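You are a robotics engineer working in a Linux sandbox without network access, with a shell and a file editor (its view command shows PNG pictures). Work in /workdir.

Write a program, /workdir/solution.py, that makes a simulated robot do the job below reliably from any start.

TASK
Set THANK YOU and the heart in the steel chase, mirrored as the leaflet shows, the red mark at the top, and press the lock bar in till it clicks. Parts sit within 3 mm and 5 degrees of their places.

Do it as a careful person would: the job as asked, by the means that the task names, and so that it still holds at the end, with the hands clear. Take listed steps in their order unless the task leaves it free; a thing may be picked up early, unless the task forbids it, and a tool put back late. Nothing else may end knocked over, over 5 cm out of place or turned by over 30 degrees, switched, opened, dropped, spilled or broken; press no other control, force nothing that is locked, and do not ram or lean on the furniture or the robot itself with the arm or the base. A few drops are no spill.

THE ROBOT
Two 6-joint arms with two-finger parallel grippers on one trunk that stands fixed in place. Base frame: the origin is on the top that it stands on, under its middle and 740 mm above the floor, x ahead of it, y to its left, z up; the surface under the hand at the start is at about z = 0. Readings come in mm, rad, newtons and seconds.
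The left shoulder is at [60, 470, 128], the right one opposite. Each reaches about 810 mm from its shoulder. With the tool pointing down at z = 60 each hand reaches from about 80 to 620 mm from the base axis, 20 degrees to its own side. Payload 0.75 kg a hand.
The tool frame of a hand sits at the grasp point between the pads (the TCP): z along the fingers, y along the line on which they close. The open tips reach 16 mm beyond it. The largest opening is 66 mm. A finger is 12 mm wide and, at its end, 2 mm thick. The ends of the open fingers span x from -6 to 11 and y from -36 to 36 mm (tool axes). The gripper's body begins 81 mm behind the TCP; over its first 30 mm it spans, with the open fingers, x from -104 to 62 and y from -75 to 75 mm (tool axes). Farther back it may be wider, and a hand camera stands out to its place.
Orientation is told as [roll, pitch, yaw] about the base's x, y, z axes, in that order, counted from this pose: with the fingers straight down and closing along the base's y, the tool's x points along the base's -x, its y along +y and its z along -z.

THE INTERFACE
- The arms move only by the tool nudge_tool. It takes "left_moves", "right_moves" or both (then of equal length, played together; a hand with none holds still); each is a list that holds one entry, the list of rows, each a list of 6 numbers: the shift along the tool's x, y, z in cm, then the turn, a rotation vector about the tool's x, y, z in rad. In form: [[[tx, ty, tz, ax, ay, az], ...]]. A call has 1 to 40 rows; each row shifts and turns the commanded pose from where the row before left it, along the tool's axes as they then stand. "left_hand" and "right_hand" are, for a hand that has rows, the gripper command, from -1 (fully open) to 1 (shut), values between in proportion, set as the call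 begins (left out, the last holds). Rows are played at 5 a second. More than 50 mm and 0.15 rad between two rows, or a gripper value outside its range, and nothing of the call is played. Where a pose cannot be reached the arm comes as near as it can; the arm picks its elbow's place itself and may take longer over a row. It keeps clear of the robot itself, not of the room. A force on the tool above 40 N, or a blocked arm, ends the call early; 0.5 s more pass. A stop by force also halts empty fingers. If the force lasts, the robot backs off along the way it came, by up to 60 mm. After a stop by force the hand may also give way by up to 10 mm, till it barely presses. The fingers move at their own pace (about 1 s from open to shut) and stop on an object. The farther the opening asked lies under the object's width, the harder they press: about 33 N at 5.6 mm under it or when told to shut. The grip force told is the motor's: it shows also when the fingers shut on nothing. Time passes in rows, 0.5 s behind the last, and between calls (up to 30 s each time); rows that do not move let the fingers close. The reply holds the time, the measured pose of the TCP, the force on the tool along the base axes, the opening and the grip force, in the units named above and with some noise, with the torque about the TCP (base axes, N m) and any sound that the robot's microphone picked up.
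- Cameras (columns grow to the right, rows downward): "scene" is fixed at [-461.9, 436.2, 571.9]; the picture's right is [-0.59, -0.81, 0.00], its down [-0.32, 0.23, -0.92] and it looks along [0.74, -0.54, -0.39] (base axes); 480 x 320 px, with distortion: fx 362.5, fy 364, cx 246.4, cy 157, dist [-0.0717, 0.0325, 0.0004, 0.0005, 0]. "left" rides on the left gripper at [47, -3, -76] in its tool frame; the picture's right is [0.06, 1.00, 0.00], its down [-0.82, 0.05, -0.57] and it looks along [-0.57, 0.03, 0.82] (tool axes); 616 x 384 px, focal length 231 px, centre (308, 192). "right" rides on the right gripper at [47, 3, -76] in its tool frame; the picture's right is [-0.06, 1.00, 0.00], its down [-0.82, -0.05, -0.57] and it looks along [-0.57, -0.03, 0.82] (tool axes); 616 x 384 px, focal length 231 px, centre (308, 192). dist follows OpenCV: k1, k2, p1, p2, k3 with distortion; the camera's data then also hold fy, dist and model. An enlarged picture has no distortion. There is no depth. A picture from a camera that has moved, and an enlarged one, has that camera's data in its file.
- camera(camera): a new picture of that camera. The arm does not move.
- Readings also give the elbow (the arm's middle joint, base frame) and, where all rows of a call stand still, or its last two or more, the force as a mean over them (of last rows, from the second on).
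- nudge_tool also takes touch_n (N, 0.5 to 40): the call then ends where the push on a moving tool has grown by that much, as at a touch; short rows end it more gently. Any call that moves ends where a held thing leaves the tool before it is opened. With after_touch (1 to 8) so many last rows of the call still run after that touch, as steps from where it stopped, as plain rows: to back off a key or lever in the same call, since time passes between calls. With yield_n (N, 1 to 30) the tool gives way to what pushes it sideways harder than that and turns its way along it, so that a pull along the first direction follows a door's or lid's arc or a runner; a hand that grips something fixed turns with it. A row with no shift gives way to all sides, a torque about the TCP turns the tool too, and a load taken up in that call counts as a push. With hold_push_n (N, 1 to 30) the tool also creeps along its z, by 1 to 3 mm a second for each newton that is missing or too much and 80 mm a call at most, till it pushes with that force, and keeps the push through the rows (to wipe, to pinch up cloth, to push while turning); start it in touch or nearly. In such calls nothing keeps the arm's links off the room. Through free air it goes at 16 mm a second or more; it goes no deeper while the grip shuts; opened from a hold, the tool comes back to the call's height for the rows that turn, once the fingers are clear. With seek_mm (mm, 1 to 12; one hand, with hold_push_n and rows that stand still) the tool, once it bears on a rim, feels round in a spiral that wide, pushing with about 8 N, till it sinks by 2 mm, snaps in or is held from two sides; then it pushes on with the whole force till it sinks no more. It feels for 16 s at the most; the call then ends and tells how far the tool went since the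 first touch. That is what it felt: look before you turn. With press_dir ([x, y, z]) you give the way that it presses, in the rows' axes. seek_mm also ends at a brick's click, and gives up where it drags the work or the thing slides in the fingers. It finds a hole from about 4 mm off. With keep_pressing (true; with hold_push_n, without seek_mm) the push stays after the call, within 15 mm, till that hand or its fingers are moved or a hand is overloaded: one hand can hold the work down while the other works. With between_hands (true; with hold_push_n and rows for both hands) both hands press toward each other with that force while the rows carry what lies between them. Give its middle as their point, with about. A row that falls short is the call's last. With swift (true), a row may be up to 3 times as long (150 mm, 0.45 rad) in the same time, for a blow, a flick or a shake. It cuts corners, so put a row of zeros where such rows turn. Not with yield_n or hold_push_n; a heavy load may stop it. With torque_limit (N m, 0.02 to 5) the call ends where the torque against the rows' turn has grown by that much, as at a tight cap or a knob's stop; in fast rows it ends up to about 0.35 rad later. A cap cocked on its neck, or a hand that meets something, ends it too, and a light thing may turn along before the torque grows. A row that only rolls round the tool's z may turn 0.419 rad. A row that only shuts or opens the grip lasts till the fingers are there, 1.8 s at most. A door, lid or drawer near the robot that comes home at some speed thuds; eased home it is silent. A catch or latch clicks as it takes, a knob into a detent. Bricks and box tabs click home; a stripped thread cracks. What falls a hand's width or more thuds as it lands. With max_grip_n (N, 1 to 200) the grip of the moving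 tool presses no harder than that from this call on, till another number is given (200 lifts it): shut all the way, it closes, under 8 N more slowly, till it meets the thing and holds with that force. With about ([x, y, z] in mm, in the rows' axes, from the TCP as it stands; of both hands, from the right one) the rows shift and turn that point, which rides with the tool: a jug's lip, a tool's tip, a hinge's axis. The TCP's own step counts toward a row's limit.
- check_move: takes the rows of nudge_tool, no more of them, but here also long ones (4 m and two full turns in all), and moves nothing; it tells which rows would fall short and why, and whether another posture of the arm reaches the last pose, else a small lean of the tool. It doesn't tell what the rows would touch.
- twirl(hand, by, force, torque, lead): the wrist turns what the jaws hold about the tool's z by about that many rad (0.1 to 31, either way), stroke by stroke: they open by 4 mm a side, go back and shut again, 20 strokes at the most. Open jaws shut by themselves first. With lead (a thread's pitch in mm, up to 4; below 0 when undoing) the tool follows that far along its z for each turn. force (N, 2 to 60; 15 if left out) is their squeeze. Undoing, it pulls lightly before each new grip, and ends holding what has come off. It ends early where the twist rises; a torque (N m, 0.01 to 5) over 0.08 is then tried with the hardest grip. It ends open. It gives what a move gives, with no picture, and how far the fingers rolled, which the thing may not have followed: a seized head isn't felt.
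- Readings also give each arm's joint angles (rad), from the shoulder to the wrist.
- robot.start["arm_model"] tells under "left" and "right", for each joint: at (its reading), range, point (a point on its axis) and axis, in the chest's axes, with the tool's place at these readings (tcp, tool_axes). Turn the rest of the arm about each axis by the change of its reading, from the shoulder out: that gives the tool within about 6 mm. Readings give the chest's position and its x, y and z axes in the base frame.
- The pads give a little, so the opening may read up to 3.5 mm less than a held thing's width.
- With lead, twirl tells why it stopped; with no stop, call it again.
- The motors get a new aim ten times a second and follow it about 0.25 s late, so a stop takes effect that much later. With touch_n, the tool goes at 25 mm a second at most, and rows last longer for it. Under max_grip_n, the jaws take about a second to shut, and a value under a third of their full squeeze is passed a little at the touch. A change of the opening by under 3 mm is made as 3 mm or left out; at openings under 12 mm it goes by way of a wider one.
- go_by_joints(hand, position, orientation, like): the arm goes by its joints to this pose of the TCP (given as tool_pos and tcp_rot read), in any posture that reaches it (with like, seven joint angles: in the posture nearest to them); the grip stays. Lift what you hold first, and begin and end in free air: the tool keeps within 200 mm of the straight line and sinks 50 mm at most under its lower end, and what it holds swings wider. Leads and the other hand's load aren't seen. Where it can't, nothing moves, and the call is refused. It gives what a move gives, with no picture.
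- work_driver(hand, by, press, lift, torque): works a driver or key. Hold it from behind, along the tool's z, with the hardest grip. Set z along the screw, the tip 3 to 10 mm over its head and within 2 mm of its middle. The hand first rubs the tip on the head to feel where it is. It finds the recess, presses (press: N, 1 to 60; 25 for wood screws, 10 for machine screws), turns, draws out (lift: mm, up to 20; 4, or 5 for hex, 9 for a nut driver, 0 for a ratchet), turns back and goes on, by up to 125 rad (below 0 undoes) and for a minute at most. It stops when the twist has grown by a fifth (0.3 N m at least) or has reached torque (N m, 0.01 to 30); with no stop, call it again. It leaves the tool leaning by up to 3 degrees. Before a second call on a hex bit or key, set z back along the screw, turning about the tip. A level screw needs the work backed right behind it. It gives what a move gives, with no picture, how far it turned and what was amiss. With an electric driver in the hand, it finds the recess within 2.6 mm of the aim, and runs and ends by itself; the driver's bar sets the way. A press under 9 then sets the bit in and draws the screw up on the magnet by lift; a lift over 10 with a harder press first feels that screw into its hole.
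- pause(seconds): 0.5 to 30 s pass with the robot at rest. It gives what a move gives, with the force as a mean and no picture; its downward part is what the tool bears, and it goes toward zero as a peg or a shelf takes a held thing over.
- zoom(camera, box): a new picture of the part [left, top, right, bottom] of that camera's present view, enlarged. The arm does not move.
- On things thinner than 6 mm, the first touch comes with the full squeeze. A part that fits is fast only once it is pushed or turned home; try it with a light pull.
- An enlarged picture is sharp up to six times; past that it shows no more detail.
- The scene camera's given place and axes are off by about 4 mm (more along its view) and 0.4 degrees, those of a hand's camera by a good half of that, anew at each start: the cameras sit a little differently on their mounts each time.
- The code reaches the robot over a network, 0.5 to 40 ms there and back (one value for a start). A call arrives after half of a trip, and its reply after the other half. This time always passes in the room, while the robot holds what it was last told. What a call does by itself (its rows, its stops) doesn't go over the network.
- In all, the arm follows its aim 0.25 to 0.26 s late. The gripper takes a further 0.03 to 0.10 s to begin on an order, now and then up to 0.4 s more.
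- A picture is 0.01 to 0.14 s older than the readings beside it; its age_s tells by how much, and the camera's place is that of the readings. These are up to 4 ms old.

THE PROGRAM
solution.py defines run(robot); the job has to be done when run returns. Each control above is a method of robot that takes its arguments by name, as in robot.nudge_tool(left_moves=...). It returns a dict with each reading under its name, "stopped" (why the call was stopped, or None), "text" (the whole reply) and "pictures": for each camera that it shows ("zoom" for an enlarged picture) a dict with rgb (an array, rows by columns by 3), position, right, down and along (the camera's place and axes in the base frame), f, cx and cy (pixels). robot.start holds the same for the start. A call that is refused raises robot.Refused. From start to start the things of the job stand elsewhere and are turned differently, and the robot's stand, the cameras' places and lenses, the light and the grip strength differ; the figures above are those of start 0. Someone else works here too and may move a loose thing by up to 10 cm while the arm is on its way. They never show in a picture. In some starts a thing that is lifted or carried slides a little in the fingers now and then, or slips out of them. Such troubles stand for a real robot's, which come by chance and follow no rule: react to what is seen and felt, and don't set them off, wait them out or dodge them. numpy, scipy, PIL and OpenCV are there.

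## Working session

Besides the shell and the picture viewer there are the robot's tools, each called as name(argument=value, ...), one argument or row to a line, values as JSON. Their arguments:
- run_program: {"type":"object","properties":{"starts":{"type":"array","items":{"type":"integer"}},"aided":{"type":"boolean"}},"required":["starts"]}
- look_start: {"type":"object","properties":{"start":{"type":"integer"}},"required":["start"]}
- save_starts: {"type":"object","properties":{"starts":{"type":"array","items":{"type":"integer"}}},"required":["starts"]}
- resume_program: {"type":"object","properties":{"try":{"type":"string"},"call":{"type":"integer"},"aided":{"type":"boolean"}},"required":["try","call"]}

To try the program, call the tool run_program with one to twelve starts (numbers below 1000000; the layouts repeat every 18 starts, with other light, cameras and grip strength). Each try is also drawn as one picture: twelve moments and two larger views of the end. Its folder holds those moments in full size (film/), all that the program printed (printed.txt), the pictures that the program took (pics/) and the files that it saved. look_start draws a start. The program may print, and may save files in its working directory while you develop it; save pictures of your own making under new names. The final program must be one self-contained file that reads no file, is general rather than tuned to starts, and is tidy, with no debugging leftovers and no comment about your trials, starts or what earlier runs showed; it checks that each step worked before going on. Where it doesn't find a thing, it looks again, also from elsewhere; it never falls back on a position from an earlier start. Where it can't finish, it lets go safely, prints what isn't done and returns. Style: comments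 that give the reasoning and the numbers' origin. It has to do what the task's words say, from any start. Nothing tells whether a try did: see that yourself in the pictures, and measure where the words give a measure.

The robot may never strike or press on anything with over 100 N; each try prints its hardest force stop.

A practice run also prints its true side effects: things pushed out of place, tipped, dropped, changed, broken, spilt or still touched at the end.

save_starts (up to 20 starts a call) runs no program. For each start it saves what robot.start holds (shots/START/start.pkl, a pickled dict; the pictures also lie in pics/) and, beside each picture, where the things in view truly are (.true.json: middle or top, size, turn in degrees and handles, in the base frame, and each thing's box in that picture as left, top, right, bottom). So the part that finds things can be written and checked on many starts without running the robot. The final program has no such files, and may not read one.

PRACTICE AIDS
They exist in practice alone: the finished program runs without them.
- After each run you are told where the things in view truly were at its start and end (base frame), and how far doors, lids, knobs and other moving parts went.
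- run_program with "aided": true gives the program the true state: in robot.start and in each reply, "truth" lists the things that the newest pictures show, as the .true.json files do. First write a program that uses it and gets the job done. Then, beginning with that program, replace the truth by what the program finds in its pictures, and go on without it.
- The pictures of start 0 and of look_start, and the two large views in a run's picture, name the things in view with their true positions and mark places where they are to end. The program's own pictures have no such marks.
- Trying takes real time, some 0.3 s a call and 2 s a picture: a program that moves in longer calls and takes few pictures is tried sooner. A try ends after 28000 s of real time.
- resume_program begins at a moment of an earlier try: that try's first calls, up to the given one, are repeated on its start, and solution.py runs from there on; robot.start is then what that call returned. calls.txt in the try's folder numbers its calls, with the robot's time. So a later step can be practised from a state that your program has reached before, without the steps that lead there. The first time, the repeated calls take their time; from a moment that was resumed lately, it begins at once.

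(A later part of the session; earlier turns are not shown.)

run_program(
  starts=[2,3,9,12,15],
  aided=true,
)

```text
start 2: the program ran to its end; ended at 170 s after 63 calls; force stops 0; side effects: none; picture: runs/008_start2/film.png
truly, at the start (base frame, mm): letter t block middle [291.0, 369.0, 21.0], turned -3.0 degrees; letter h block middle [451.0, -162.0, 21.0], turned -121.0 degrees; letter a block middle [221.0, -293.0, 21.0], turned 135.0 degrees; letter n block middle [318.0, 266.0, 21.0], turned 16.0 degrees; letter k block middle [150.0, -236.0, 11.0], turned -119.0 degrees; letter o block middle [260.0, 310.0, 21.0], turned -150.0 degrees; letter u block middle [148.0, 61.0, 12.0], turned 17.0 degrees; heart block middle [86.0, -64.0, 12.0], turned 73.0 degrees; spacer bar middle [425.0, 269.0, 16.0], turned 88.0 degrees; lock bar middle [316.0, -163.0, 16.0], turned 125.0 degrees; steel chase middle [285.0, 50.0, 18.0], turned -90.0 degrees; wood type board middle [360.0, 50.0, 5.0], turned -90.0 degrees; wood type leaflet middle [637.0, 50.0, 133.0], turned -90.0 degrees
truly, at the end (base frame, mm): letter t block middle [291.0, 369.0, 21.0], turned -3.0 degrees; letter h block middle [451.0, -162.0, 21.0], turned -121.0 degrees; letter a block middle [221.0, -293.0, 21.0], turned 135.0 degrees; letter n block middle [318.0, 266.0, 21.0], turned 16.0 degrees; letter k block middle [150.0, -236.0, 11.0], turned -119.0 degrees; letter y block middle [188.0, 279.0, 21.0], turned 54.0 degrees; letter o block middle [260.0, 310.0, 21.0], turned -150.0 degrees; letter u block middle [148.0, 61.0, 12.0], turned 17.0 degrees; heart block middle [86.0, -64.0, 12.0], turned 73.0 degrees; spacer bar middle [425.0, 269.0, 16.0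], turned 88.0 degrees; lock bar middle [316.0, -163.0, 16.0], turned 125.0 degrees; squishy toy middle [300.0, -691.0, 186.0]; coin dish middle [450.0, -710.0, 167.0], turned 0.0 degrees; wood type leaflet middle [637.0, 50.0, 133.0], turned -90.0 degrees; wood type board middle [360.0, 50.0, 5.0], turned -90.0 degrees; steel chase middle [285.0, 50.0, 18.0], turned -90.0 degrees
se True 0.95/999 innov [-0.1  0.3  3.1 -0.  -0.3  0.1] chase [294.1  44.7   8.9] y-90.7 t0.0
 #14 cal left chase True 0.91/1023 innov [ 1.6  1.2  0.7 -0.1 -0.5  0. ] chase [291.8  48.7   9.1] y-90.1 t0.0
 #17 cal left chase True 0.95/1065 innov [-0.6  0.6 -1.   0.2 -0.1  0. ] chase [292.1  49.6   9.1] y-89.8 t0.0
 #19 cal left chase True 0.81/936 innov [ 0.2  0.5 -0.   0.1  0.1  0. ] chase [291.8  49.3   9.1] y-89.8 t0.0
 #22 cal right chase True 0.90/1110 innov [-2.5 14.2  2.3  1.6 -1.4 -1.8] chase [285.5  46.2   9.1] y-90.9 t0.0
 #24 cal right chase True 0.95/1062 innov [-1.1  0.4  0.4 -0.1 -0.  -0. ] chase [286.8  47.    9.1] y-90.7 t0.0
 #26 cal right chase True 0.79/1083 innov [ 0.2 -0.1 -0.1  0.1 -0.   0. ] chase [287.1  47.1   9. ] y-90.6 t0.0
 #29 cal right chase True 0.93/1029 innov [-0.4 -0.2  0.9  0.1  0.  -0. ] chase [287.1  47.1   9. ] y-90.6 t0.0
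 #31 cal right chase True 0.88/915 innov [-0.5 -0.2 -0.1 -0.  -0.  -0. ] chase [287.   46.9   9. ] y-90.6 t0.0
left [ 19.5  -3.1  -9.2 -45.9   7.7   9.6  16.4  -3.3  -2.3  -0.6   5.2  -1.2   1.6   0.6] [ 3.7  9.2  9.5  2.2  4.   8.3 12.  19.5  0.3  0.3  0.3  1.3  1.3  2.3] [[ 0.4  1.7 -0.3 -0.3  0.5 -0.4]
 [ 1.5 -1.8  1.1  0.8 -0.2  0.8]]
right [-24.9  -9.9   5.7  20.3  32.4 -41.1  11.5   1.2   3.5   2.1  -1.2  -1.1   2.6  -0.6] [ 3.8  7.7  8.6  2.7  3.7  8.3 10.4 19.5  0.3  0.3  0.3  1.4  1.4  2.3] [[ 0.2  0.6 -1.   0.   1.9 -0.7]
 [ 0.1 -0.4 -0.6 -0.1  0.4  0.7]]
survey [100.0, -360.0, 20.0] right 33 [-0.4 -0.8  0.2 -0.6  0.4 -0.1]
survey [270.0, -360.0, 20.0] right 35 [-0.1 -1.  -0.3 -0.   0.2 -0.3]
survey [440.0, -360.0, 20.0] right 37 [-1.3 -1.1 -0.1 -0.3 -0.4  0.2]
survey [100.0, -180.0, 20.0] right 39 [-0.8  0.4  2.3 -0.1  0.1 -0.1]
survey [270.0, -180.0, 20.0] right 41 [ 0.3  0.1  1.5 -0.   0.2 -0.3]
survey [440.0, -180.0, 20.0] right 43 [-1.1 -1.6 -0.6 -0.3  0.3 -0.1]
survey [100.0, 0.0, 20.0] right 45 [ 0.3  0.1  0.3  0.3 -0.1  0.3]
survey [270.0, 0.0, 20.0] right 47 [ 0.7 -0.6  0.5  0.3 -0.1 -0.2]
survey [440.0, 0.0, 20.0] right 49 [ 0.2  0.9  2.2  0.1 -0.1 -0.2]
survey [100.0, 180.0, 20.0] left 53 [ 0.3  0.9  1.3  0.2  0.2 -0. ]
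survey [270.0, 180.0, 20.0] left 55 [ 0.2 -1.1  0.3  0.1  0.3 -0. ]
survey [440.0, 180.0, 20.0] left 57 [-0.4 -0.4  0.9  0.  -0.2 -0. ]
survey [100.0, 360.0, 20.0] left 59 [ 0.3  0.1 -1.5 -0.   0.3 -0.3]
survey [270.0, 360.0, 20.0] left 61 [-0.5 -0.6 -0.7 -0.   0.   0.1]
survey [440.0, 360.0, 20.0] left 63 [-0.8 -0.2  0.5 -0.  -0.1 -0. ]
{'calls': 63, 'pics': 28}

start 3: the program ran to its end; ended at 164 s after 62 calls; force stops 0; side effects: none; picture: runs/008_start3/film.png
truly, at the start (base frame, mm): letter t block middle [154.0, 220.0, 10.0], turned 45.0 degrees; letter h block middle [493.0, -2.0, 21.0], turned -174.0 degrees; letter a block middle [185.0, -332.0, 21.0], turned 88.0 degrees; letter n block middle [455.0, 55.0, 21.0], turned 156.0 degrees; letter k block middle [137.0, 142.0, 12.0], turned 120.0 degrees; letter y block middle [284.0, 232.0, 21.0], turned 91.0 degrees; letter o block middle [191.0, 88.0, 21.0], turned 172.0 degrees; letter u block middle [103.0, 14.0, 12.0], turned 93.0 degrees; spacer bar middle [414.0, 215.0, 16.0], turned -179.0 degrees; lock bar middle [495.0, -161.0, 16.0], turned 127.0 degrees; steel chase middle [285.0, 0.0, 18.0], turned -90.0 degrees; wood type board middle [360.0, 0.0, 5.0], turned -90.0 degrees; wood type leaflet middle [637.0, 0.0, 133.0], turned -90.0 degrees
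truly, at the end (base frame, mm): letter t block middle [154.0, 220.0, 10.0], turned 45.0 degrees; letter h block middle [493.0, -2.0, 21.0], turned -174.0 degrees; letter n block middle [455.0, 55.0, 21.0], turned 156.0 degrees; letter k block middle [137.0, 142.0, 12.0], turned 120.0 degrees; letter y block middle [284.0, 232.0, 21.0], turned 91.0 degrees; letter o block middle [191.0, 88.0, 21.0], turned 172.0 degrees; letter u block middle [103.0, 14.0, 12.0], turned 93.0 degrees; spacer bar middle [414.0, 215.0, 16.0], turned -179.0 degrees; lock bar middle [495.0, -161.0, 16.0], turned 127.0 degrees; squishy toy middle [300.0, -741.0, 186.0]; coin dish middle [450.0, -760.0, 167.0], turned 0.0 degrees; wood type leaflet middle [637.0, 0.0, 133.0], turned -90.0 degrees; wood type board middle [360.0, 0.0, 5.0], turned -90.0 degrees; steel chase middle [285.0, 0.0, 18.0], turned -90.0 degrees
t chase True 0.92/1014 innov [-0.8  1.5  1.8  0.3 -0.3  0.2] chase [289.2  -3.4   9. ] y-91.7 t0.0
 #14 cal left chase True 0.86/1020 innov [ 1.3 -1.3  1.7 -0.3 -0.6  0.1] chase [289.1  -2.1   8.9] y-90.3 t0.0
 #17 cal left chase True 0.93/1056 innov [-0.1  0.7 -1.3  0.2 -0.1  0. ] chase [288.7  -1.2   8.9] y-90.3 t0.0
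 #19 cal left chase True 0.79/951 innov [ 0.4  0.2 -0.5  0.   0.1  0.1] chase [288.7  -1.2   8.8] y-90.2 t0.0
 #22 cal right chase True 0.87/1116 innov [ 7.7 20.4 -2.4  1.4 -3.4  2.8] chase [287.1  -2.    8.7] y-90.3 t0.0
 #24 cal right chase True 0.95/1053 innov [ 0.   0.5  0.5  0.  -0.7 -0.2] chase [286.3  -2.4   8.7] y-90.4 t0.0
 #26 cal right chase True 0.76/1077 innov [ 0.5 -0.8 -0.5 -0.1 -0.  -0. ] chase [287.1  -1.6   8.7] y-90.5 t0.0
 #29 cal right chase True 0.92/1032 innov [-0.7 -1.6  0.8 -0.3 -0.1 -0.2] chase [285.7  -2.2   8.6] y-90.7 t0.0
 #31 cal right chase True 0.90/915 innov [ 0.2  0.1  0.   0.1 -0.   0. ] chase [285.6  -2.2   8.6] y-90.8 t0.0
left [ 10.5  -7.7   5.6 -28.   -5.5  -1.5  -1.7  -1.2  -0.3   0.5   1.8  -0.4   4.1   1.1] [ 4.   8.5  9.1  2.3  3.7  8.3 10.7 19.5  0.3  0.3  0.3  1.3  1.4  2.3] [[-0.6  2.  -3.1 -0.9  2.2 -0.6]
 [-0.5 -0.8 -0.1 -0.3  0.3 -1. ]]
right [-36.6 -16.    2.6  41.6  59.7  28.8  12.7   0.1   0.5  -2.6   0.6  -0.1   0.9   1. ] [ 4.   8.6  9.3  2.4  3.8  8.9 10.  19.5  0.3  0.3  0.3  1.4  1.4  2.3] [[-0.1  0.1 -0.2  0.3 -0.4  0.1]
 [-0.2 -1.8 -0.1 -0.6  0.5  0.6]]
survey [100.0, -360.0, 20.0] right 33 [ 1.   0.1 -1.4 -0.7  0.5  0.1]
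survey [270.0, -360.0, 20.0] right 35 [ 0.4  0.   0.2 -0.1 -0.2 -0.1]
survey [440.0, -360.0, 20.0] right 37 [-1.5  0.8 -2.  -0.2  0.2  0. ]
survey [100.0, -180.0, 20.0] right 39 [-0.6  1.3  0.7 -0.  -0.1  0.1]
survey [270.0, -180.0, 20.0] right 41 [-0.5  0.3 -0.4  0.   0.2  0. ]
survey [440.0, -180.0, 20.0] right 43 [-0.4 -2.1 -0.1 -0.2  0.3 -0.3]
survey [100.0, 0.0, 20.0] right 45 [-0.9 -0.4  1.7  0.2 -0.   0.1]
survey [270.0, 0.0, 20.0] right 47 [ 0.4  1.   1.2  0.1  0.1 -0.3]
survey [440.0, 0.0, 20.0] right 49 [ 0.   0.2  0.9  0.1 -0.1 -0.1]
survey [100.0, 180.0, 20.0] left 52 [ 0.1  0.9 -0.1  0.   0.3 -0.2]
survey [270.0, 180.0, 20.0] left 54 [0.4 0.2 1.1 0.2 0.2 0.1]
survey [440.0, 180.0, 20.0] left 56 [-0.9  1.6 -0.6  0.2  0.2 -0. ]
survey [100.0, 360.0, 20.0] left 58 [ 1.4 -1.4  0.  -0.  -0.1 -0.3]
survey [270.0, 360.0, 20.0] left 60 [ 0.2  0.4  0.4  0.1  0.1 -0.2]
survey [440.0, 360.0, 20.0] left 62 [-0.   0.3  0.1  0.2 -0.3 -0.1]
{'calls': 62, 'pics': 28}

start 9: the program ran to its end; ended at 161 s after 64 calls; force stops 0; side effects: none; picture: runs/008_start9/film.png
truly, at the start (base frame, mm): letter t block middle [156.0, 215.0, 10.0], turned 149.0 degrees; letter h block middle [448.0, -23.0, 21.0], turned 29.0 degrees; letter a block middle [219.0, -261.0, 21.0], turned -49.0 degrees; letter n block middle [491.0, -148.0, 21.0], turned -123.0 degrees; letter k block middle [203.0, -378.0, 21.0], turned 107.0 degrees; letter y block middle [284.0, 273.0, 21.0], turned -33.0 degrees; letter o block middle [190.0, 109.0, 21.0], turned 104.0 degrees; letter u block middle [125.0, -292.0, 12.0], turned -119.0 degrees; heart block middle [174.0, -147.0, 19.0], turned -36.0 degrees; spacer bar middle [393.0, 96.0, 16.0], turned -132.0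 degrees; lock bar middle [432.0, -237.0, 16.0], turned 35.0 degrees; steel chase middle [285.0, -50.0, 18.0], turned -90.0 degrees; wood type board middle [360.0, -50.0, 5.0], turned -90.0 degrees
truly, at the end (base frame, mm): letter t block middle [156.0, 215.0, 10.0], turned 149.0 degrees; letter h block middle [448.0, -23.0, 21.0], turned 29.0 degrees; letter a block middle [219.0, -261.0, 21.0], turned -49.0 degrees; letter n block middle [491.0, -148.0, 21.0], turned -123.0 degrees; letter k block middle [203.0, -378.0, 21.0], turned 107.0 degrees; letter y block middle [284.0, 273.0, 21.0], turned -33.0 degrees; letter o block middle [190.0, 109.0, 21.0], turned 104.0 degrees; letter u block middle [125.0, -292.0, 12.0], turned -119.0 degrees; heart block middle [174.0, -147.0, 19.0], turned -36.0 degrees; spacer bar middle [393.0, 96.0, 16.0], turned -132.0 degrees; lock bar middle [432.0, -237.0, 16.0], turned 35.0 degrees; squishy toy middle [300.0, -791.0, 186.0]; steel chase middle [285.0, -50.0, 18.0], turned -90.0 degrees; wood type board middle [360.0, -50.0, 5.0], turned -90.0 degrees; coin dish middle [450.0, -810.0, 167.0], turned 0.0 degrees
ase True 0.91/990 innov [ 0.2  1.2  2.8  0.5 -0.   0.2] chase [294.9 -53.1   8.9] y-92.9 t0.0
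 #16 cal left chase True 0.89/996 innov [ 1.6 -0.9  2.  -0.4 -0.7  0.2] chase [294.7 -50.9   8.9] y-91.2 t0.0
 #19 cal left chase True 0.96/1065 innov [-0.4  0.8 -0.9  0.2 -0.2  0. ] chase [295.2 -49.5   8.9] y-91.0 t0.0
 #21 cal left chase True 0.88/978 innov [ 0.4  0.3  0.  -0.  -0.1  0. ] chase [294.6 -49.4   8.9] y-90.9 t0.0
 #24 cal right chase True 0.87/1062 innov [-9.9  1.8 -0.9  0.2  0.3  0.5] chase [292.  -50.7   8.9] y-91.2 t0.0
 #26 cal right chase True 1.00/1047 innov [ 0.6  0.6 -0.3  0.1 -0.5 -0. ] chase [291.2 -51.2   8.8] y-91.2 t0.0
 #28 cal right chase True 0.86/1074 innov [-0.3  0.4  0.6  0.2  0.  -0. ] chase [290.9 -51.9   8.8] y-91.0 t0.0
 #31 cal right chase True 0.92/1032 innov [-0.3 -0.3  0.  -0.   0.1 -0. ] chase [291.  -51.9   8.7] y-91.0 t0.0
 #33 cal right chase True 0.80/891 innov [ 0.1 -0.1  0.   0.   0.   0. ] chase [290.9 -52.    8.7] y-91.0 t0.0
left [ 24.8  -7.2  -5.8 -49.9  -5.9 -38.7  12.5  -1.1  -1.7   0.7   1.5   3.9   2.1  -3.7] [ 3.5  8.2  8.9  2.3  3.7  7.7 11.  19.5  0.3  0.3  0.3  1.4  1.3  2.2] [[-0.1  0.2  1.6 -0.4 -1.5 -0.8]
 [ 1.  -2.8 -1.9  0.8  0.8  0.7]]
right [-12.2   5.1  -5.1  -5.1   8.7  -3.1  -6.9  -2.2   1.5  -1.2  -5.3   1.1  -5.   -0.4] [ 3.8  8.9  9.4  2.3  3.9  8.4 11.8 19.4  0.3  0.3  0.3  1.3  1.4  2.2] [[-0.6 -0.7  1.4 -0.5  0.4 -1. ]
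 [ 0.2 -1.8 -1.5 -0.1 -2.7  1.1]]
survey [100.0, -360.0, 20.0] right 35 [-0.9 -1.  -0.1 -0.6  0.4  0.2]
survey [270.0, -360.0, 20.0] right 37 [ 0.7  0.5  1.6  0.3 -0.2 -0.2]
survey [440.0, -360.0, 20.0] right 39 [ 0.2 -1.9  1.5 -0.  -0.  -0. ]
survey [100.0, -180.0, 20.0] right 41 [-1.4 -0.8 -0.5 -0.5 -0.   0.2]
survey [270.0, -180.0, 20.0] right 43 [-1.8 -0.8  0.2 -0.2 -0.2 -0.2]
survey [440.0, -180.0, 20.0] right 45 [ 0.4  0.1  0.4  0.2 -0.  -0.1]
survey [100.0, 0.0, 20.0] right 47 [ 1.1  0.1 -2.2 -0.3 -0.   0.1]
survey [270.0, 0.0, 20.0] right 49 [ 0.6 -1.7  0.9 -0.1 -0.2 -0.1]
survey [440.0, 0.0, 20.0] right 51 [-0.3  0.  -0.4 -0.2 -0.1  0. ]
survey [100.0, 180.0, 20.0] left 54 [ 0.9  0.9 -0.  -0.   0.  -0.3]
survey [270.0, 180.0, 20.0] left 56 [-2.4  0.3 -0.6 -0.1  0.   0.1]
survey [440.0, 180.0, 20.0] left 58 [ 0.7  0.5  0.3 -0.1 -0.  -0.1]
survey [100.0, 360.0, 20.0] left 60 [-0.3  0.4 -1.4  0.5  0.5  0.1]
survey [270.0, 360.0, 20.0] left 62 [ 1.3 -0.4  0.2 -0.2 -0.  -0. ]
survey [440.0, 360.0, 20.0] left 64 [-0.1  1.  -0.9  0.1 -0.1  0.1]
{'calls': 64, 'pics': 29}

start 12: the program ran to its end; ended at 165 s after 62 calls; force stops 0; side effects: none; picture: runs/008_start12/film.png
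truly, at the start (base frame, mm): letter t block middle [269.0, 186.0, 21.0], turned 74.0 degrees; letter h block middle [425.0, 148.0, 21.0], turned 122.0 degrees; letter a block middle [159.0, 102.0, 15.0], turned 41.0 degrees; letter n block middle [411.0, -41.0, 21.0], turned 115.0 degrees; letter k block middle [200.0, -188.0, 21.0], turned 148.0 degrees; letter y block middle [135.0, 223.0, 12.0], turned 51.0 degrees; letter o block middle [171.0, 298.0, 18.0], turned -46.0 degrees; letter u block middle [316.0, -341.0, 21.0], turned -169.0 degrees; heart block middle [167.0, -20.0, 18.0], turned -126.0 degrees; spacer bar middle [476.0, 77.0, 16.0], turned 97.0 degrees; lock bar middle [429.0, -185.0, 16.0], turned -25.0 degrees; steel chase middle [285.0, 0.0, 18.0], turned -90.0 degrees; wood type board middle [360.0, 0.0, 5.0], turned -90.0 degrees; wood type leaflet middle [637.0, 0.0, 133.0], turned -90.0 degrees
truly, at the end (base frame, mm): letter t block middle [269.0, 186.0, 21.0], turned 74.0 degrees; letter h block middle [425.0, 148.0, 21.0], turned 122.0 degrees; letter a block middle [159.0, 102.0, 15.0], turned 41.0 degrees; letter n block middle [411.0, -41.0, 21.0], turned 115.0 degrees; letter k block middle [200.0, -188.0, 21.0], turned 148.0 degrees; letter y block middle [135.0, 223.0, 12.0], turned 51.0 degrees; letter o block middle [171.0, 298.0, 18.0], turned -46.0 degrees; letter u block middle [316.0, -341.0, 21.0], turned -169.0 degrees; heart block middle [167.0, -20.0, 18.0], turned -126.0 degrees; spacer bar middle [476.0, 77.0, 16.0], turned 97.0 degrees; lock bar middle [429.0, -185.0, 16.0], turned -25.0 degrees; squishy toy middle [300.0, -741.0, 186.0]; coin dish middle [450.0, -760.0, 167.0], turned 0.0 degrees; wood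 type board middle [360.0, 0.0, 5.0], turned -90.0 degrees; wood type leaflet middle [637.0, 0.0, 133.0], turned -90.0 degrees; steel chase middle [285.0, 0.0, 18.0], turned -90.0 degrees
ase True 0.91/990 innov [ 0.6  0.5  3.4 -0.  -0.3  0.2] chase [298.1  -3.3   9. ] y-90.2 t0.0
 #14 cal left chase True 0.87/882 innov [ 0.2 -0.9  1.5 -0.1 -0.1 -0.1] chase [298.5  -2.6   8.9] y-89.8 t0.0
 #17 cal left chase True 0.90/1062 innov [-0.1  0.6 -1.   0.2 -0.1  0. ] chase [298.3  -1.9   9. ] y-89.9 t0.0
 #19 cal left chase True 0.85/990 innov [ 0.8 -0.  -1.1 -0.   0.   0. ] chase [298.   -1.9   8.9] y-89.9 t0.0
 #22 cal right chase True 0.86/1023 innov [ -2.1 -16.4  -6.4  -3.2  -1.1   0.8] chase [297.   -1.9   9. ] y-90.1 t0.0
 #24 cal right chase True 0.99/1044 innov [-0.1  1.2  0.9  0.1 -0.2 -0.1] chase [299.1  -0.6   9. ] y-89.9 t0.0
 #26 cal right chase True 0.81/1056 innov [ 0.6  0.9 -0.6 -0.   0.2 -0. ] chase [299.2  -0.9   8.7] y-89.8 t0.0
 #29 cal right chase True 0.92/1041 innov [ 0.  -0.3  0.7 -0.1 -0.1 -0.1] chase [298.8  -0.9   8.6] y-89.9 t0.0
 #31 cal right chase True 0.84/939 innov [ 0.  -0.2 -0.4  0.   0.1  0. ] chase [298.5  -1.1   8.6] y-89.9 t0.0
left [ 29.1   0.   -5.4 -52.8 -34.1  17.   -0.6  -2.9  -2.9  -1.4   3.4   0.4   0.   -1.9] [ 3.9  9.   9.5  2.2  3.9  8.3 11.2 19.5  0.3  0.3  0.3  1.3  1.3  2.2] [[-0.8  0.6 -0.1 -0.6  0.3 -0.6]
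 [ 0.1 -0.9  0.8 -0.1  1.9 -0.7]]
right [-23.9 -15.6   3.6  41.5 -40.   -6.8  22.9   0.7   3.3   0.1  -1.9  -6.   -2.5   1.2] [ 4.1  8.2  9.   2.5  3.7  9.   9.8 19.5  0.3  0.3  0.3  1.3  1.4  2.3] [[-0.2  1.  -1.4 -0.3  1.8 -0.8]
 [ 0.3 -0.9  0.7 -0.3  0.8  0.1]]
survey [100.0, -360.0, 20.0] right 33 [-0.   0.  -1.2 -0.4  0.2  0. ]
survey [270.0, -360.0, 20.0] right 35 [-0.5 -0.7  0.2  0.2 -0.1 -0.2]
survey [440.0, -360.0, 20.0] right 37 [-0.  -0.6  1.2  0.1  0.   0.1]
survey [100.0, -180.0, 20.0] right 39 [ 0.7 -0.5  0.4 -0.1  0.   0.1]
survey [270.0, -180.0, 20.0] right 41 [ 1.3 -0.6  0.7  0.1 -0.   0. ]
survey [440.0, -180.0, 20.0] right 43 [-0.2 -1.7  0.1 -0.1  0.3  0. ]
survey [100.0, 0.0, 20.0] right 45 [-0.5 -1.1 -1.4 -0.1  0.2 -0.1]
survey [270.0, 0.0, 20.0] right 47 [ 0.4 -1.5 -0.9  0.2 -0.1 -0.3]
survey [440.0, 0.0, 20.0] right 49 [ 0.3  1.2  1.1  0.  -0.3 -0. ]
survey [100.0, 180.0, 20.0] left 52 [0.8 0.2 0.8 0.1 0.2 0.1]
survey [270.0, 180.0, 20.0] left 54 [ 1.3  1.9 -0.1 -0.   0.1 -0.1]
survey [440.0, 180.0, 20.0] left 56 [ 0.2  0.9 -1.6  0.2  0.1 -0.2]
survey [100.0, 360.0, 20.0] left 58 [ 0.  -1.  -0.7  0.3  0.4 -0.1]
survey [270.0, 360.0, 20.0] left 60 [-0.5  1.   0.4 -0.1  0.1  0.1]
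survey [440.0, 360.0, 20.0] left 62 [ 0.3 -0.6 -0.5  0.1 -0.1  0.1]
{'calls': 62, 'pics': 28}

start 15: the program ran to its end; ended at 166 s after 65 calls; force stops 0; side effects: none; picture: runs/008_start15/film.png
truly, at the start (base frame, mm): letter t block middle [123.0, -73.0, 12.0], turned -123.0 degrees; letter h block middle [468.0, -33.0, 21.0], turned -52.0 degrees; letter a block middle [264.0, -350.0, 21.0], turned 107.0 degrees; letter n block middle [458.0, 100.0, 21.0], turned -73.0 degrees; letter k block middle [23.0, -223.0, 12.0], turned -24.0 degrees; letter y block middle [249.0, 240.0, 21.0], turned 82.0 degrees; letter o block middle [274.0, 138.0, 21.0], turned 42.0 degrees; letter u block middle [290.0, -224.0, 21.0], turned -104.0 degrees; heart block middle [228.0, -157.0, 21.0], turned -5.0 degrees; spacer bar middle [373.0, 79.0, 16.0], turned 150.0 degrees; lock bar middle [440.0, -172.0, 16.0], turned 112.0 degrees; squishy toy middle [300.0, -791.0, 186.0]; coin dish middle [450.0, -810.0, 167.0], turned 0.0 degrees
truly, at the end (base frame, mm): letter t block middle [123.0, -73.0, 12.0], turned -123.0 degrees; letter h block middle [468.0, -33.0, 21.0], turned -52.0 degrees; letter a block middle [264.0, -350.0, 21.0], turned 107.0 degrees; letter n block middle [458.0, 100.0, 21.0], turned -73.0 degrees; letter k block middle [23.0, -223.0, 12.0], turned -24.0 degrees; letter y block middle [249.0, 240.0, 21.0], turned 82.0 degrees; letter o block middle [274.0, 138.0, 21.0], turned 42.0 degrees; letter u block middle [290.0, -224.0, 21.0], turned -104.0 degrees; heart block middle [228.0, -157.0, 21.0], turned -5.0 degrees; spacer bar middle [373.0, 79.0, 16.0], turned 150.0 degrees; lock bar middle [440.0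, -172.0, 16.0], turned 112.0 degrees; squishy toy middle [300.0, -791.0, 186.0]; steel chase middle [285.0, -50.0, 18.0], turned -90.0 degrees; wood type board middle [360.0, -50.0, 5.0], turned -90.0 degrees; coin dish middle [450.0, -810.0, 167.0], turned 0.0 degrees
ft chase True 0.91/1092 innov [-0.2  1.2  1.3  0.1  0.1  0. ] chase [276.8 -55.4   9. ] y-92.0 t0.0
 #16 cal left chase True 0.82/1083 innov [ 1.1 -1.3  2.  -0.5 -0.3  0.1] chase [275.1 -53.1   9. ] y-91.1 t0.0
 #19 cal left chase True 0.97/987 innov [-0.1 -0.4 -0.1 -0.2 -0.2  0. ] chase [274.7 -52.8   8.9] y-90.7 t0.0
 #21 cal left chase True 0.88/819 innov [ 0.2  0.1 -0.4  0.1  0.1  0.1] chase [274.5 -53.    8.9] y-90.6 t0.0
 #24 cal right chase True 0.89/1116 innov [18.1  2.5 -4.9 -0.1 -0.4 -3.1] chase [275.5 -52.2   8.9] y-90.7 t0.0
 #26 cal right chase True 0.89/1059 innov [-1.9  2.1  2.1  0.   0.2 -0. ] chase [281.3 -49.7   8.9] y-90.1 t0.0
 #28 cal right chase True 0.81/1044 innov [ 0.9  1.4  1.5 -0.  -0.2 -0.1] chase [279.7 -50.5   8.7] y-90.2 t0.0
 #31 cal right chase True 0.91/1062 innov [ 0.4  0.1  1.5  0.  -0.4 -0.1] chase [280.1 -50.3   8.6] y-90.2 t0.0
 #33 cal right chase True 0.81/954 innov [-0.3 -0.6 -0.  -0.1  0.  -0. ] chase [280.2 -50.3   8.6] y-90.1 t0.0
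left [-21.1   6.   -0.3  67.2  22.3  -9.5  -0.3   1.5   1.7   0.8   0.2   0.    3.8   1.8] [ 4.3  8.2  8.5  2.9  3.6  8.2 11.6 19.5  0.3  0.3  0.3  1.4  1.4  2.3] [[ 0.3 -1.2  0.  -0.1  0.8 -0.2]
 [-0.3 -2.9 -2.4  0.1 -0.7  0.4]]
right [ -1.5 -18.7  10.9  22.5   7.9 -65.2  15.4  -1.1  -1.7   0.8   2.1  -4.9   3.3   4.6] [ 4.5  9.3  9.8  2.4  4.2  8.8 11.1 19.4  0.3  0.3  0.3  1.4  1.4  2.3] [[-0.4 -0.3  0.3  0.3  0.7 -1.2]
 [-0.2 -0.9  0.5 -0.4  0.1 -0.5]]
survey [100.0, -360.0, 20.0] right 35 [ 1.4 -1.3 -1.4 -0.8  0.2 -0.1]
survey [270.0, -360.0, 20.0] right 37 [-1.9 -1.   1.3  0.1 -0.2 -0.1]
survey [440.0, -360.0, 20.0] right 39 [ 0.3 -0.2  1.   0.1  0.1  0.1]
survey [100.0, -180.0, 20.0] right 41 [ 0.8 -4.3  0.4 -0.   0.2 -0. ]
survey [270.0, -180.0, 20.0] right 43 [-0.6  0.4 -1.6 -0.3 -0.2  0. ]
survey [440.0, -180.0, 20.0] right 45 [-0.9 -1.2  0.3  0.   0.1 -0.2]
survey [100.0, 0.0, 20.0] right 47 [-1.4  0.1  1.1  0.1  0.   0.2]
survey [270.0, 0.0, 20.0] right 49 [-1.   0.2  0.2  0.1 -0.   0.1]
survey [440.0, 0.0, 20.0] right 51 [ 1.  -1.7 -1.1 -0.1 -0.  -0.4]
survey [100.0, 180.0, 20.0] left 55 [ 0.2 -1.5  1.9  0.2  0.2 -0. ]
survey [270.0, 180.0, 20.0] left 57 [ 1.6 -0.5  2.4 -0.  -0.1 -0.1]
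survey [440.0, 180.0, 20.0] left 59 [0.2 1.7 1.4 0.2 0.  0.2]
survey [100.0, 360.0, 20.0] left 61 [-0.7  0.9  0.2  0.3  0.2  0. ]
survey [270.0, 360.0, 20.0] left 63 [ 0.7 -0.4 -0.   0.  -0.1  0.2]
survey [440.0, 360.0, 20.0] left 65 [ 1.7 -0.4  0.5  0.1 -0.1 -0. ]
{'calls': 65, 'pics': 29}
```

```bash
cd /workdir; ls; wc -l src/*.py dev/*.py; cat src/10_frames.py src/20_shapes.py
```

```text
ak.py
an1.py
an2.py
an3.py
an4.py
an5.py
blk.pkl
blk2.pkl
cal_bar.py
cal_bar2.py
cal_blk.py
cal_blk2.py
cal_chase.py
cal_fing.py
chase_matches.pkl
chase_poses.pkl
dev
kin.py
lib0.py
lib1.py
mont.py
pics
plot.py
runs
shots
solution.py
src
start0
tab.py
vis0.py
   69 src/10_frames.py
  188 src/20_shapes.py
  318 src/30_vision.py
  278 src/40_kin.py
   53 src/50_plan.py
  125 src/60_job.py
   15 dev/an_lag.py
   23 dev/base.py
   43 dev/exp1.py
   12 dev/exp2.py
   43 dev/hook.py
   17 dev/t_start.py
 1184 total
from collections import namedtuple

import cv2
import numpy as np
from scipy.spatial.transform import Rotation

# ----------------------------------------------------------------------------
# Frames. A pose is a 4 x 4 matrix (mm); most helpers also take stacks of them.
# ----------------------------------------------------------------------------

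X, Y, Z = np.eye(3)
DEG = np.pi / 180


def frame(rot=np.eye(3), pos=(0, 0, 0)):
    rot, pos = np.asarray(rot, float), np.asarray(pos, float)
    pose = np.zeros(np.broadcast_shapes(rot.shape[:-2], pos.shape[:-1]) + (4, 4))
    pose[..., :3, :3], pose[..., :3, 3], pose[..., 3, 3] = rot, pos, 1
    return pose


def turn(vec):
    """Rotation matrix of a rotation vector."""
    vec = np.asarray(vec, float)
    return Rotation.from_rotvec(vec.reshape(-1, 3)).as_matrix().reshape(vec.shape + (3,))


def spin(axis, angle):
    """The pose that turns by the angle about the axis."""
    return frame(turn(np.multiply.outer(angle, axis)))


def shift(vec):
    return frame(pos=vec)


def apply(pose, points):
    """Points (n x 3) of the pose's own frame, in the frame outside."""
    return np.asarray(points) @ pose[..., :3, :3].swapaxes(-1, -2) + pose[..., None, :3, 3]


def nudged(pose, step):
    """The pose shifted by step[:3] and turned in place by step[3:], both in outer axes."""
    return frame(turn(step[..., 3:]) @ pose[..., :3, :3], pose[..., :3, 3] + step[..., :3])


def gap(start, end):
    """The step that nudges start into end."""
    rot = Rotation.from_matrix(end[..., :3, :3] @ start[..., :3, :3].swapaxes(-1, -2))
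    return np.concatenate([end[..., :3, 3] - start[..., :3, 3], rot.as_rotvec()], -1)


def squared(rot):
    """The rotation matrix nearest to one that is rounded or estimated."""
    u, _, v = np.linalg.svd(rot)
    return u @ v


def unit(vec):
    return vec / norm(vec, axis=-1, keepdims=True)


def spread(mm, deg, axes=np.eye(3)):
    """Covariance of a step, from its standard deviations along and about the axes."""
    root = np.kron(np.eye(2), axes) * np.r_[np.ones(3) * mm, np.ones(3) * deg * DEG]
    return root @ root.T


inv, norm = np.linalg.inv, np.linalg.norm


# ----------------------------------------------------------------------------
# The kit. All sizes are in mm, measured in enlarged hand-camera pictures.
# A part's frame lies in the middle of its foot: x along its row, y toward the
# top of the print, z up. The chase's frame has the same axes, y to the red mark.
# ----------------------------------------------------------------------------

FLOOR, RIM = 5.0, 17.0            # the chase's floor and rim above its foot
INSIDE = (56.2, 50.1)             # half of its cavity
OUTSIDE = (72.0, 66.0)
BODY, FACE = 21.5, 23.3           # a block's wooden body and the top of its raised type
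BOARD = 9.0                       # the board's thickness; the bench is at z = 0

PIXELS_PER_MM = 10                # of the drawings of the type


def corners(low, high):
    return np.array([[x, y, z] for x in (low[0], high[0]) for y in (low[1], high[1])
                     for z in (low[2], high[2])], float)


def rectangle(x0, x1, y0, y1):
    return [(x0, y0), (x1, y0), (x1, y1), (x0, y1)]


def mirrored(half):
    return half + [(-x, y) for x, y in half[::-1]]


def arc(radius, centre_y, first, last):
    angles = np.linspace(first, last, 19) * DEG
    return list(zip(radius * np.cos(angles), centre_y + radius * np.sin(angles)))


def heart_outline():
    """The usual heart curve, scaled to the type's 33 x 28 mm."""
    t = np.linspace(0, 2 * np.pi, 90)
    y = 13 * np.cos(t) - 5 * np.cos(2 * t) - 2 * np.cos(3 * t) - np.cos(4 * t)
    return list(zip(16.6 * np.sin(t) ** 3, np.interp(y, (y.min(), y.max()), (-14, 14))))


# Each block's width and the outlines of its type as seen from above (so mirrored);
# a second outline is a hole.
TYPE = {
    "T": (19.0, [mirrored([(7, 14), (7, 9.4), (2.3, 9.4), (2.3, -14)])]),
    "H": (22.0, [mirrored([(4.2, 2.85), (4.2, 14), (8.8, 14), (8.8, -14), (4.2, -14),
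                           (4.2, -1.75)])]),
    "A": (25.0, [mirrored([(2.4, 14), (10.3, -11.8), (10.3, -14), (6.2, -14), (4.4, -8.4)]),
                 [(0, 5.6), (2.9, -3.8), (-2.9, -3.8)]]),
    "N": (23.0, [[(-9.3, 14), (-9.3, -14), (-4.6, -14), (4.7, 3.8), (4.7, -14), (9.3, -14),
                  (9.3, 14), (4.6, 14), (-4.7, -3.8), (-4.7, 14)]]),
    "K": (21.0, [[(-8.4, 14), (-0.6, 2), (-8.4, -13.2), (-8.4, -14), (-3.6, -14), (2.4, -2.4),
                  (3.7, -4), (3.7, -14), (8.3, -14), (8.3, 14), (3.7, 14), (3.7, 4), (-3, 14)]]),
    "Y": (24.0, [mirrored([(0, 4.2), (5.2, 14), (9.9, 14), (9.9, 12.8), (2.3, -1.6),
                           (2.3, -14)])]),
    "O": (23.5, [arc(r, 4.45, 0, 180) + arc(r, -4.45, 180, 360) for r in (9.55, 4.95)]),
    "U": (20.5, [[(-8.1, 14)] + arc(8.1, -5.9, 180, 360) + [(8.1, 14), (3.5, 14)]
                 + arc(3.5, -5.9, 360, 180) + [(-3.5, 14)]]),
    "heart": (42.0, [heart_outline()]),
}


class Shape:
    """A thing's solid boxes, and points along the edges that a camera may see of it."""

    def __init__(self, name, boxes, spacing):
        self.name, self.spacing = name, spacing
        self.boxes = np.array(boxes, float).reshape(-1, 2, 3)
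        self.corners = np.array([corners(*box) for box in self.boxes]).reshape(-1, 3)
        self.edges = np.zeros((0, 14))

    def add_edge(self, start, end, face_a, face_b, both=False, dark=0):
        """An edge shows when either of its faces is turned to the camera (or both are).

        dark is 1 where the picture is darker to the edge's left, as seen from above.
        """
        start, end = np.array(start, float), np.array(end, float)
        count = max(1, round(norm(end - start) / self.spacing))
        points = start + np.outer((np.arange(count) + 0.5) / count, end - start)
        rest = np.r_[unit(end - start), face_a, face_b, both, dark]
        self.edges = np.vstack([self.edges, np.c_[points, np.tile(rest, (count, 1))]])

    def add_box_edges(self, box):
        for along in range(3):
            a, b = (along + 1) % 3, (along + 2) % 3
            for i in (0, 1):
                for j in (0, 1):
                    ends = box.copy()
                    ends[:, a], ends[:, b] = box[i, a], box[j, b]
                    self.add_edge(*ends, np.eye(3)[a] * (2 * i - 1), np.eye(3)[b] * (2 * j - 1))

    def add_flat(self, outline, height):
        for start, end in zip(outline, outline[1:] + outline[:1]):
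            self.add_edge((*start, height), (*end, height), Z, Z)


class Part(Shape):
    """A loose part, with its place in the chase and whether half a turn leaves it the same."""

    def __init__(self, name, boxes, spacing, place, reversible):
        super().__init__(name, boxes, spacing)
        self.place, self.reversible = shift((*place, FLOOR)), reversible
        self.size = np.ptp(self.corners, axis=0)
        self.middle = Z * self.size[2] / 2
        self.ink = None
        for box in self.boxes:
            self.add_box_edges(box)

    def add_type(self, outlines):
        """The type's walls are as dark as its top: a wall in view moves the edge to its foot."""
        drawing = np.zeros((40 * PIXELS_PER_MM, 50 * PIXELS_PER_MM), np.uint8)
        for hole, outline in enumerate(outlines):
            outline = np.array(outline, float)
            cv2.fillPoly(drawing, [np.round((outline + (25, 20)) * PIXELS_PER_MM).astype(int)],
                         1 - hole)
            if (cv2.contourArea(outline.astype(np.float32), True) < 0) != hole:
                outline = outline[::-1]
            for start, end in zip(outline, np.roll(outline, -1, 0)):
                if norm(end - start) > 0.5:
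                    wall = np.cross(np.r_[unit(end - start), 0], Z)
                    self.add_edge((*start, BODY), (*end, BODY), Z, wall, True, 1)
                    self.add_edge((*start, FACE), (*end, FACE), Z, -wall, True, 1)
        # For naming a dark blot: the type's centre and spread, and a 1.5 mm grid over the
        # block's top with the share of ink at each point.
        inked = np.argwhere(drawing)[:, ::-1] / PIXELS_PER_MM - (25, 20)
        half = self.size[0] / 2 - 0.8
        grid = np.mgrid[-half:half:complex(0, round(half / 0.75)), -15.2:15.2:21j].reshape(2, -1).T
        soft = cv2.GaussianBlur(drawing.astype(np.float32), (0, 0), 0.8 * PIXELS_PER_MM)
        share = soft[tuple(((grid + (25, 20)) * PIXELS_PER_MM).astype(int).T[::-1])]
        self.ink = (inked.mean(0), np.linalg.cholesky(np.cov(inked.T)), grid,
                    unit(share - share.mean()))


def make_row(names, y):
    """Mirrored, a row reads from the right: its first block stands at +x. Rows are 110 long."""
    parts, x = [], 55.0
    for name in names:
        width, outlines = TYPE[name]
        part = Part(name, [((-width / 2, -16, 0), (width / 2, 16, BODY))], 1.5,
                    (x - width / 2, y), name in "NO")
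        part.add_type(outlines)
        parts.append(part)
        x -= width
    return parts


def make_chase():
    (ix, iy), (ox, oy) = INSIDE, OUTSIDE
    chase = Shape("chase", [((-ox, -oy, 0), (ox, oy, FLOOR)),
                            ((-ox, -oy, 0), (-ix, oy, RIM)), ((ix, -oy, 0), (ox, oy, RIM)),
                            ((-ox, -oy, 0), (ox, -iy, RIM)), ((-ox, iy, 0), (ox, oy, RIM))], 3.0)
    chase.add_flat(rectangle(-ox, ox, -oy, oy), RIM)
    chase.add_flat(rectangle(-56.5, 56.5, -50.15, 50.15), RIM)    # a small bevel widens it
    chase.add_flat(rectangle(-20.2, 20.2, 51.9, 64.2), RIM)       # the red mark
    chase.add_flat([(-5.8, 53.6), (5.8, 53.6), (0, 63)], RIM)     # its white arrow
    return chase


class Fingers(Shape):
    """The fingertips' outline in the tool's frame, as the hand's own camera sees it."""

    def __init__(self, opening):
        super().__init__("fingers", [], 1.5)
        for side in (1, -1):
            line = np.array([(-10, 2.3, -9), (-1.25, -0.17, 15.8), (8.8, -0.17, 16),
                             (8.8, 1.4, 16), (12.6, 10.6, -4)])
            line[:, 1] = side * (line[:, 1] + opening / 2)
            for start, end in zip(line, line[1:]):
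                self.add_edge(start, end, -Z, -Z)


def finger_hull(opening, side):
    """Corners of one finger, from its tip to 75 mm behind it, in the tool's frame."""
    points = np.array([(-1.3, 0, 16), (8.8, 0, 16), (-1.3, 1.6, 16), (8.8, 1.6, 16),
                       (-28, 7, -59), (23, 7, -59), (-28, 37, -59), (23, 37, -59)], float)
    points[:, 1] = side * (points[:, 1] + opening / 2)
    return points


# From the red mark down, 32 + 18 + 32 + 16 mm lie in the 100 mm of the cavity.
CHASE = make_chase()
SPACER = Part("spacer", [((-55.5, -9, 0), (55.5, 9, 13))], 2.5, (0, 8), True)
LOCK = Part("lock bar", [((-55.5, -8, 0), (55.5, 8, 11)), ((-16, -4.8, 11), (16, 4.8, 37.6))],
            2.5, (0, -41), True)
# In the leaflet's order.
PARTS = make_row("THANK", 33) + [SPACER] + make_row(["Y", "O", "U", "heart"], -17) + [LOCK]
BLOCKS = [part for part in PARTS if part.ink]
```

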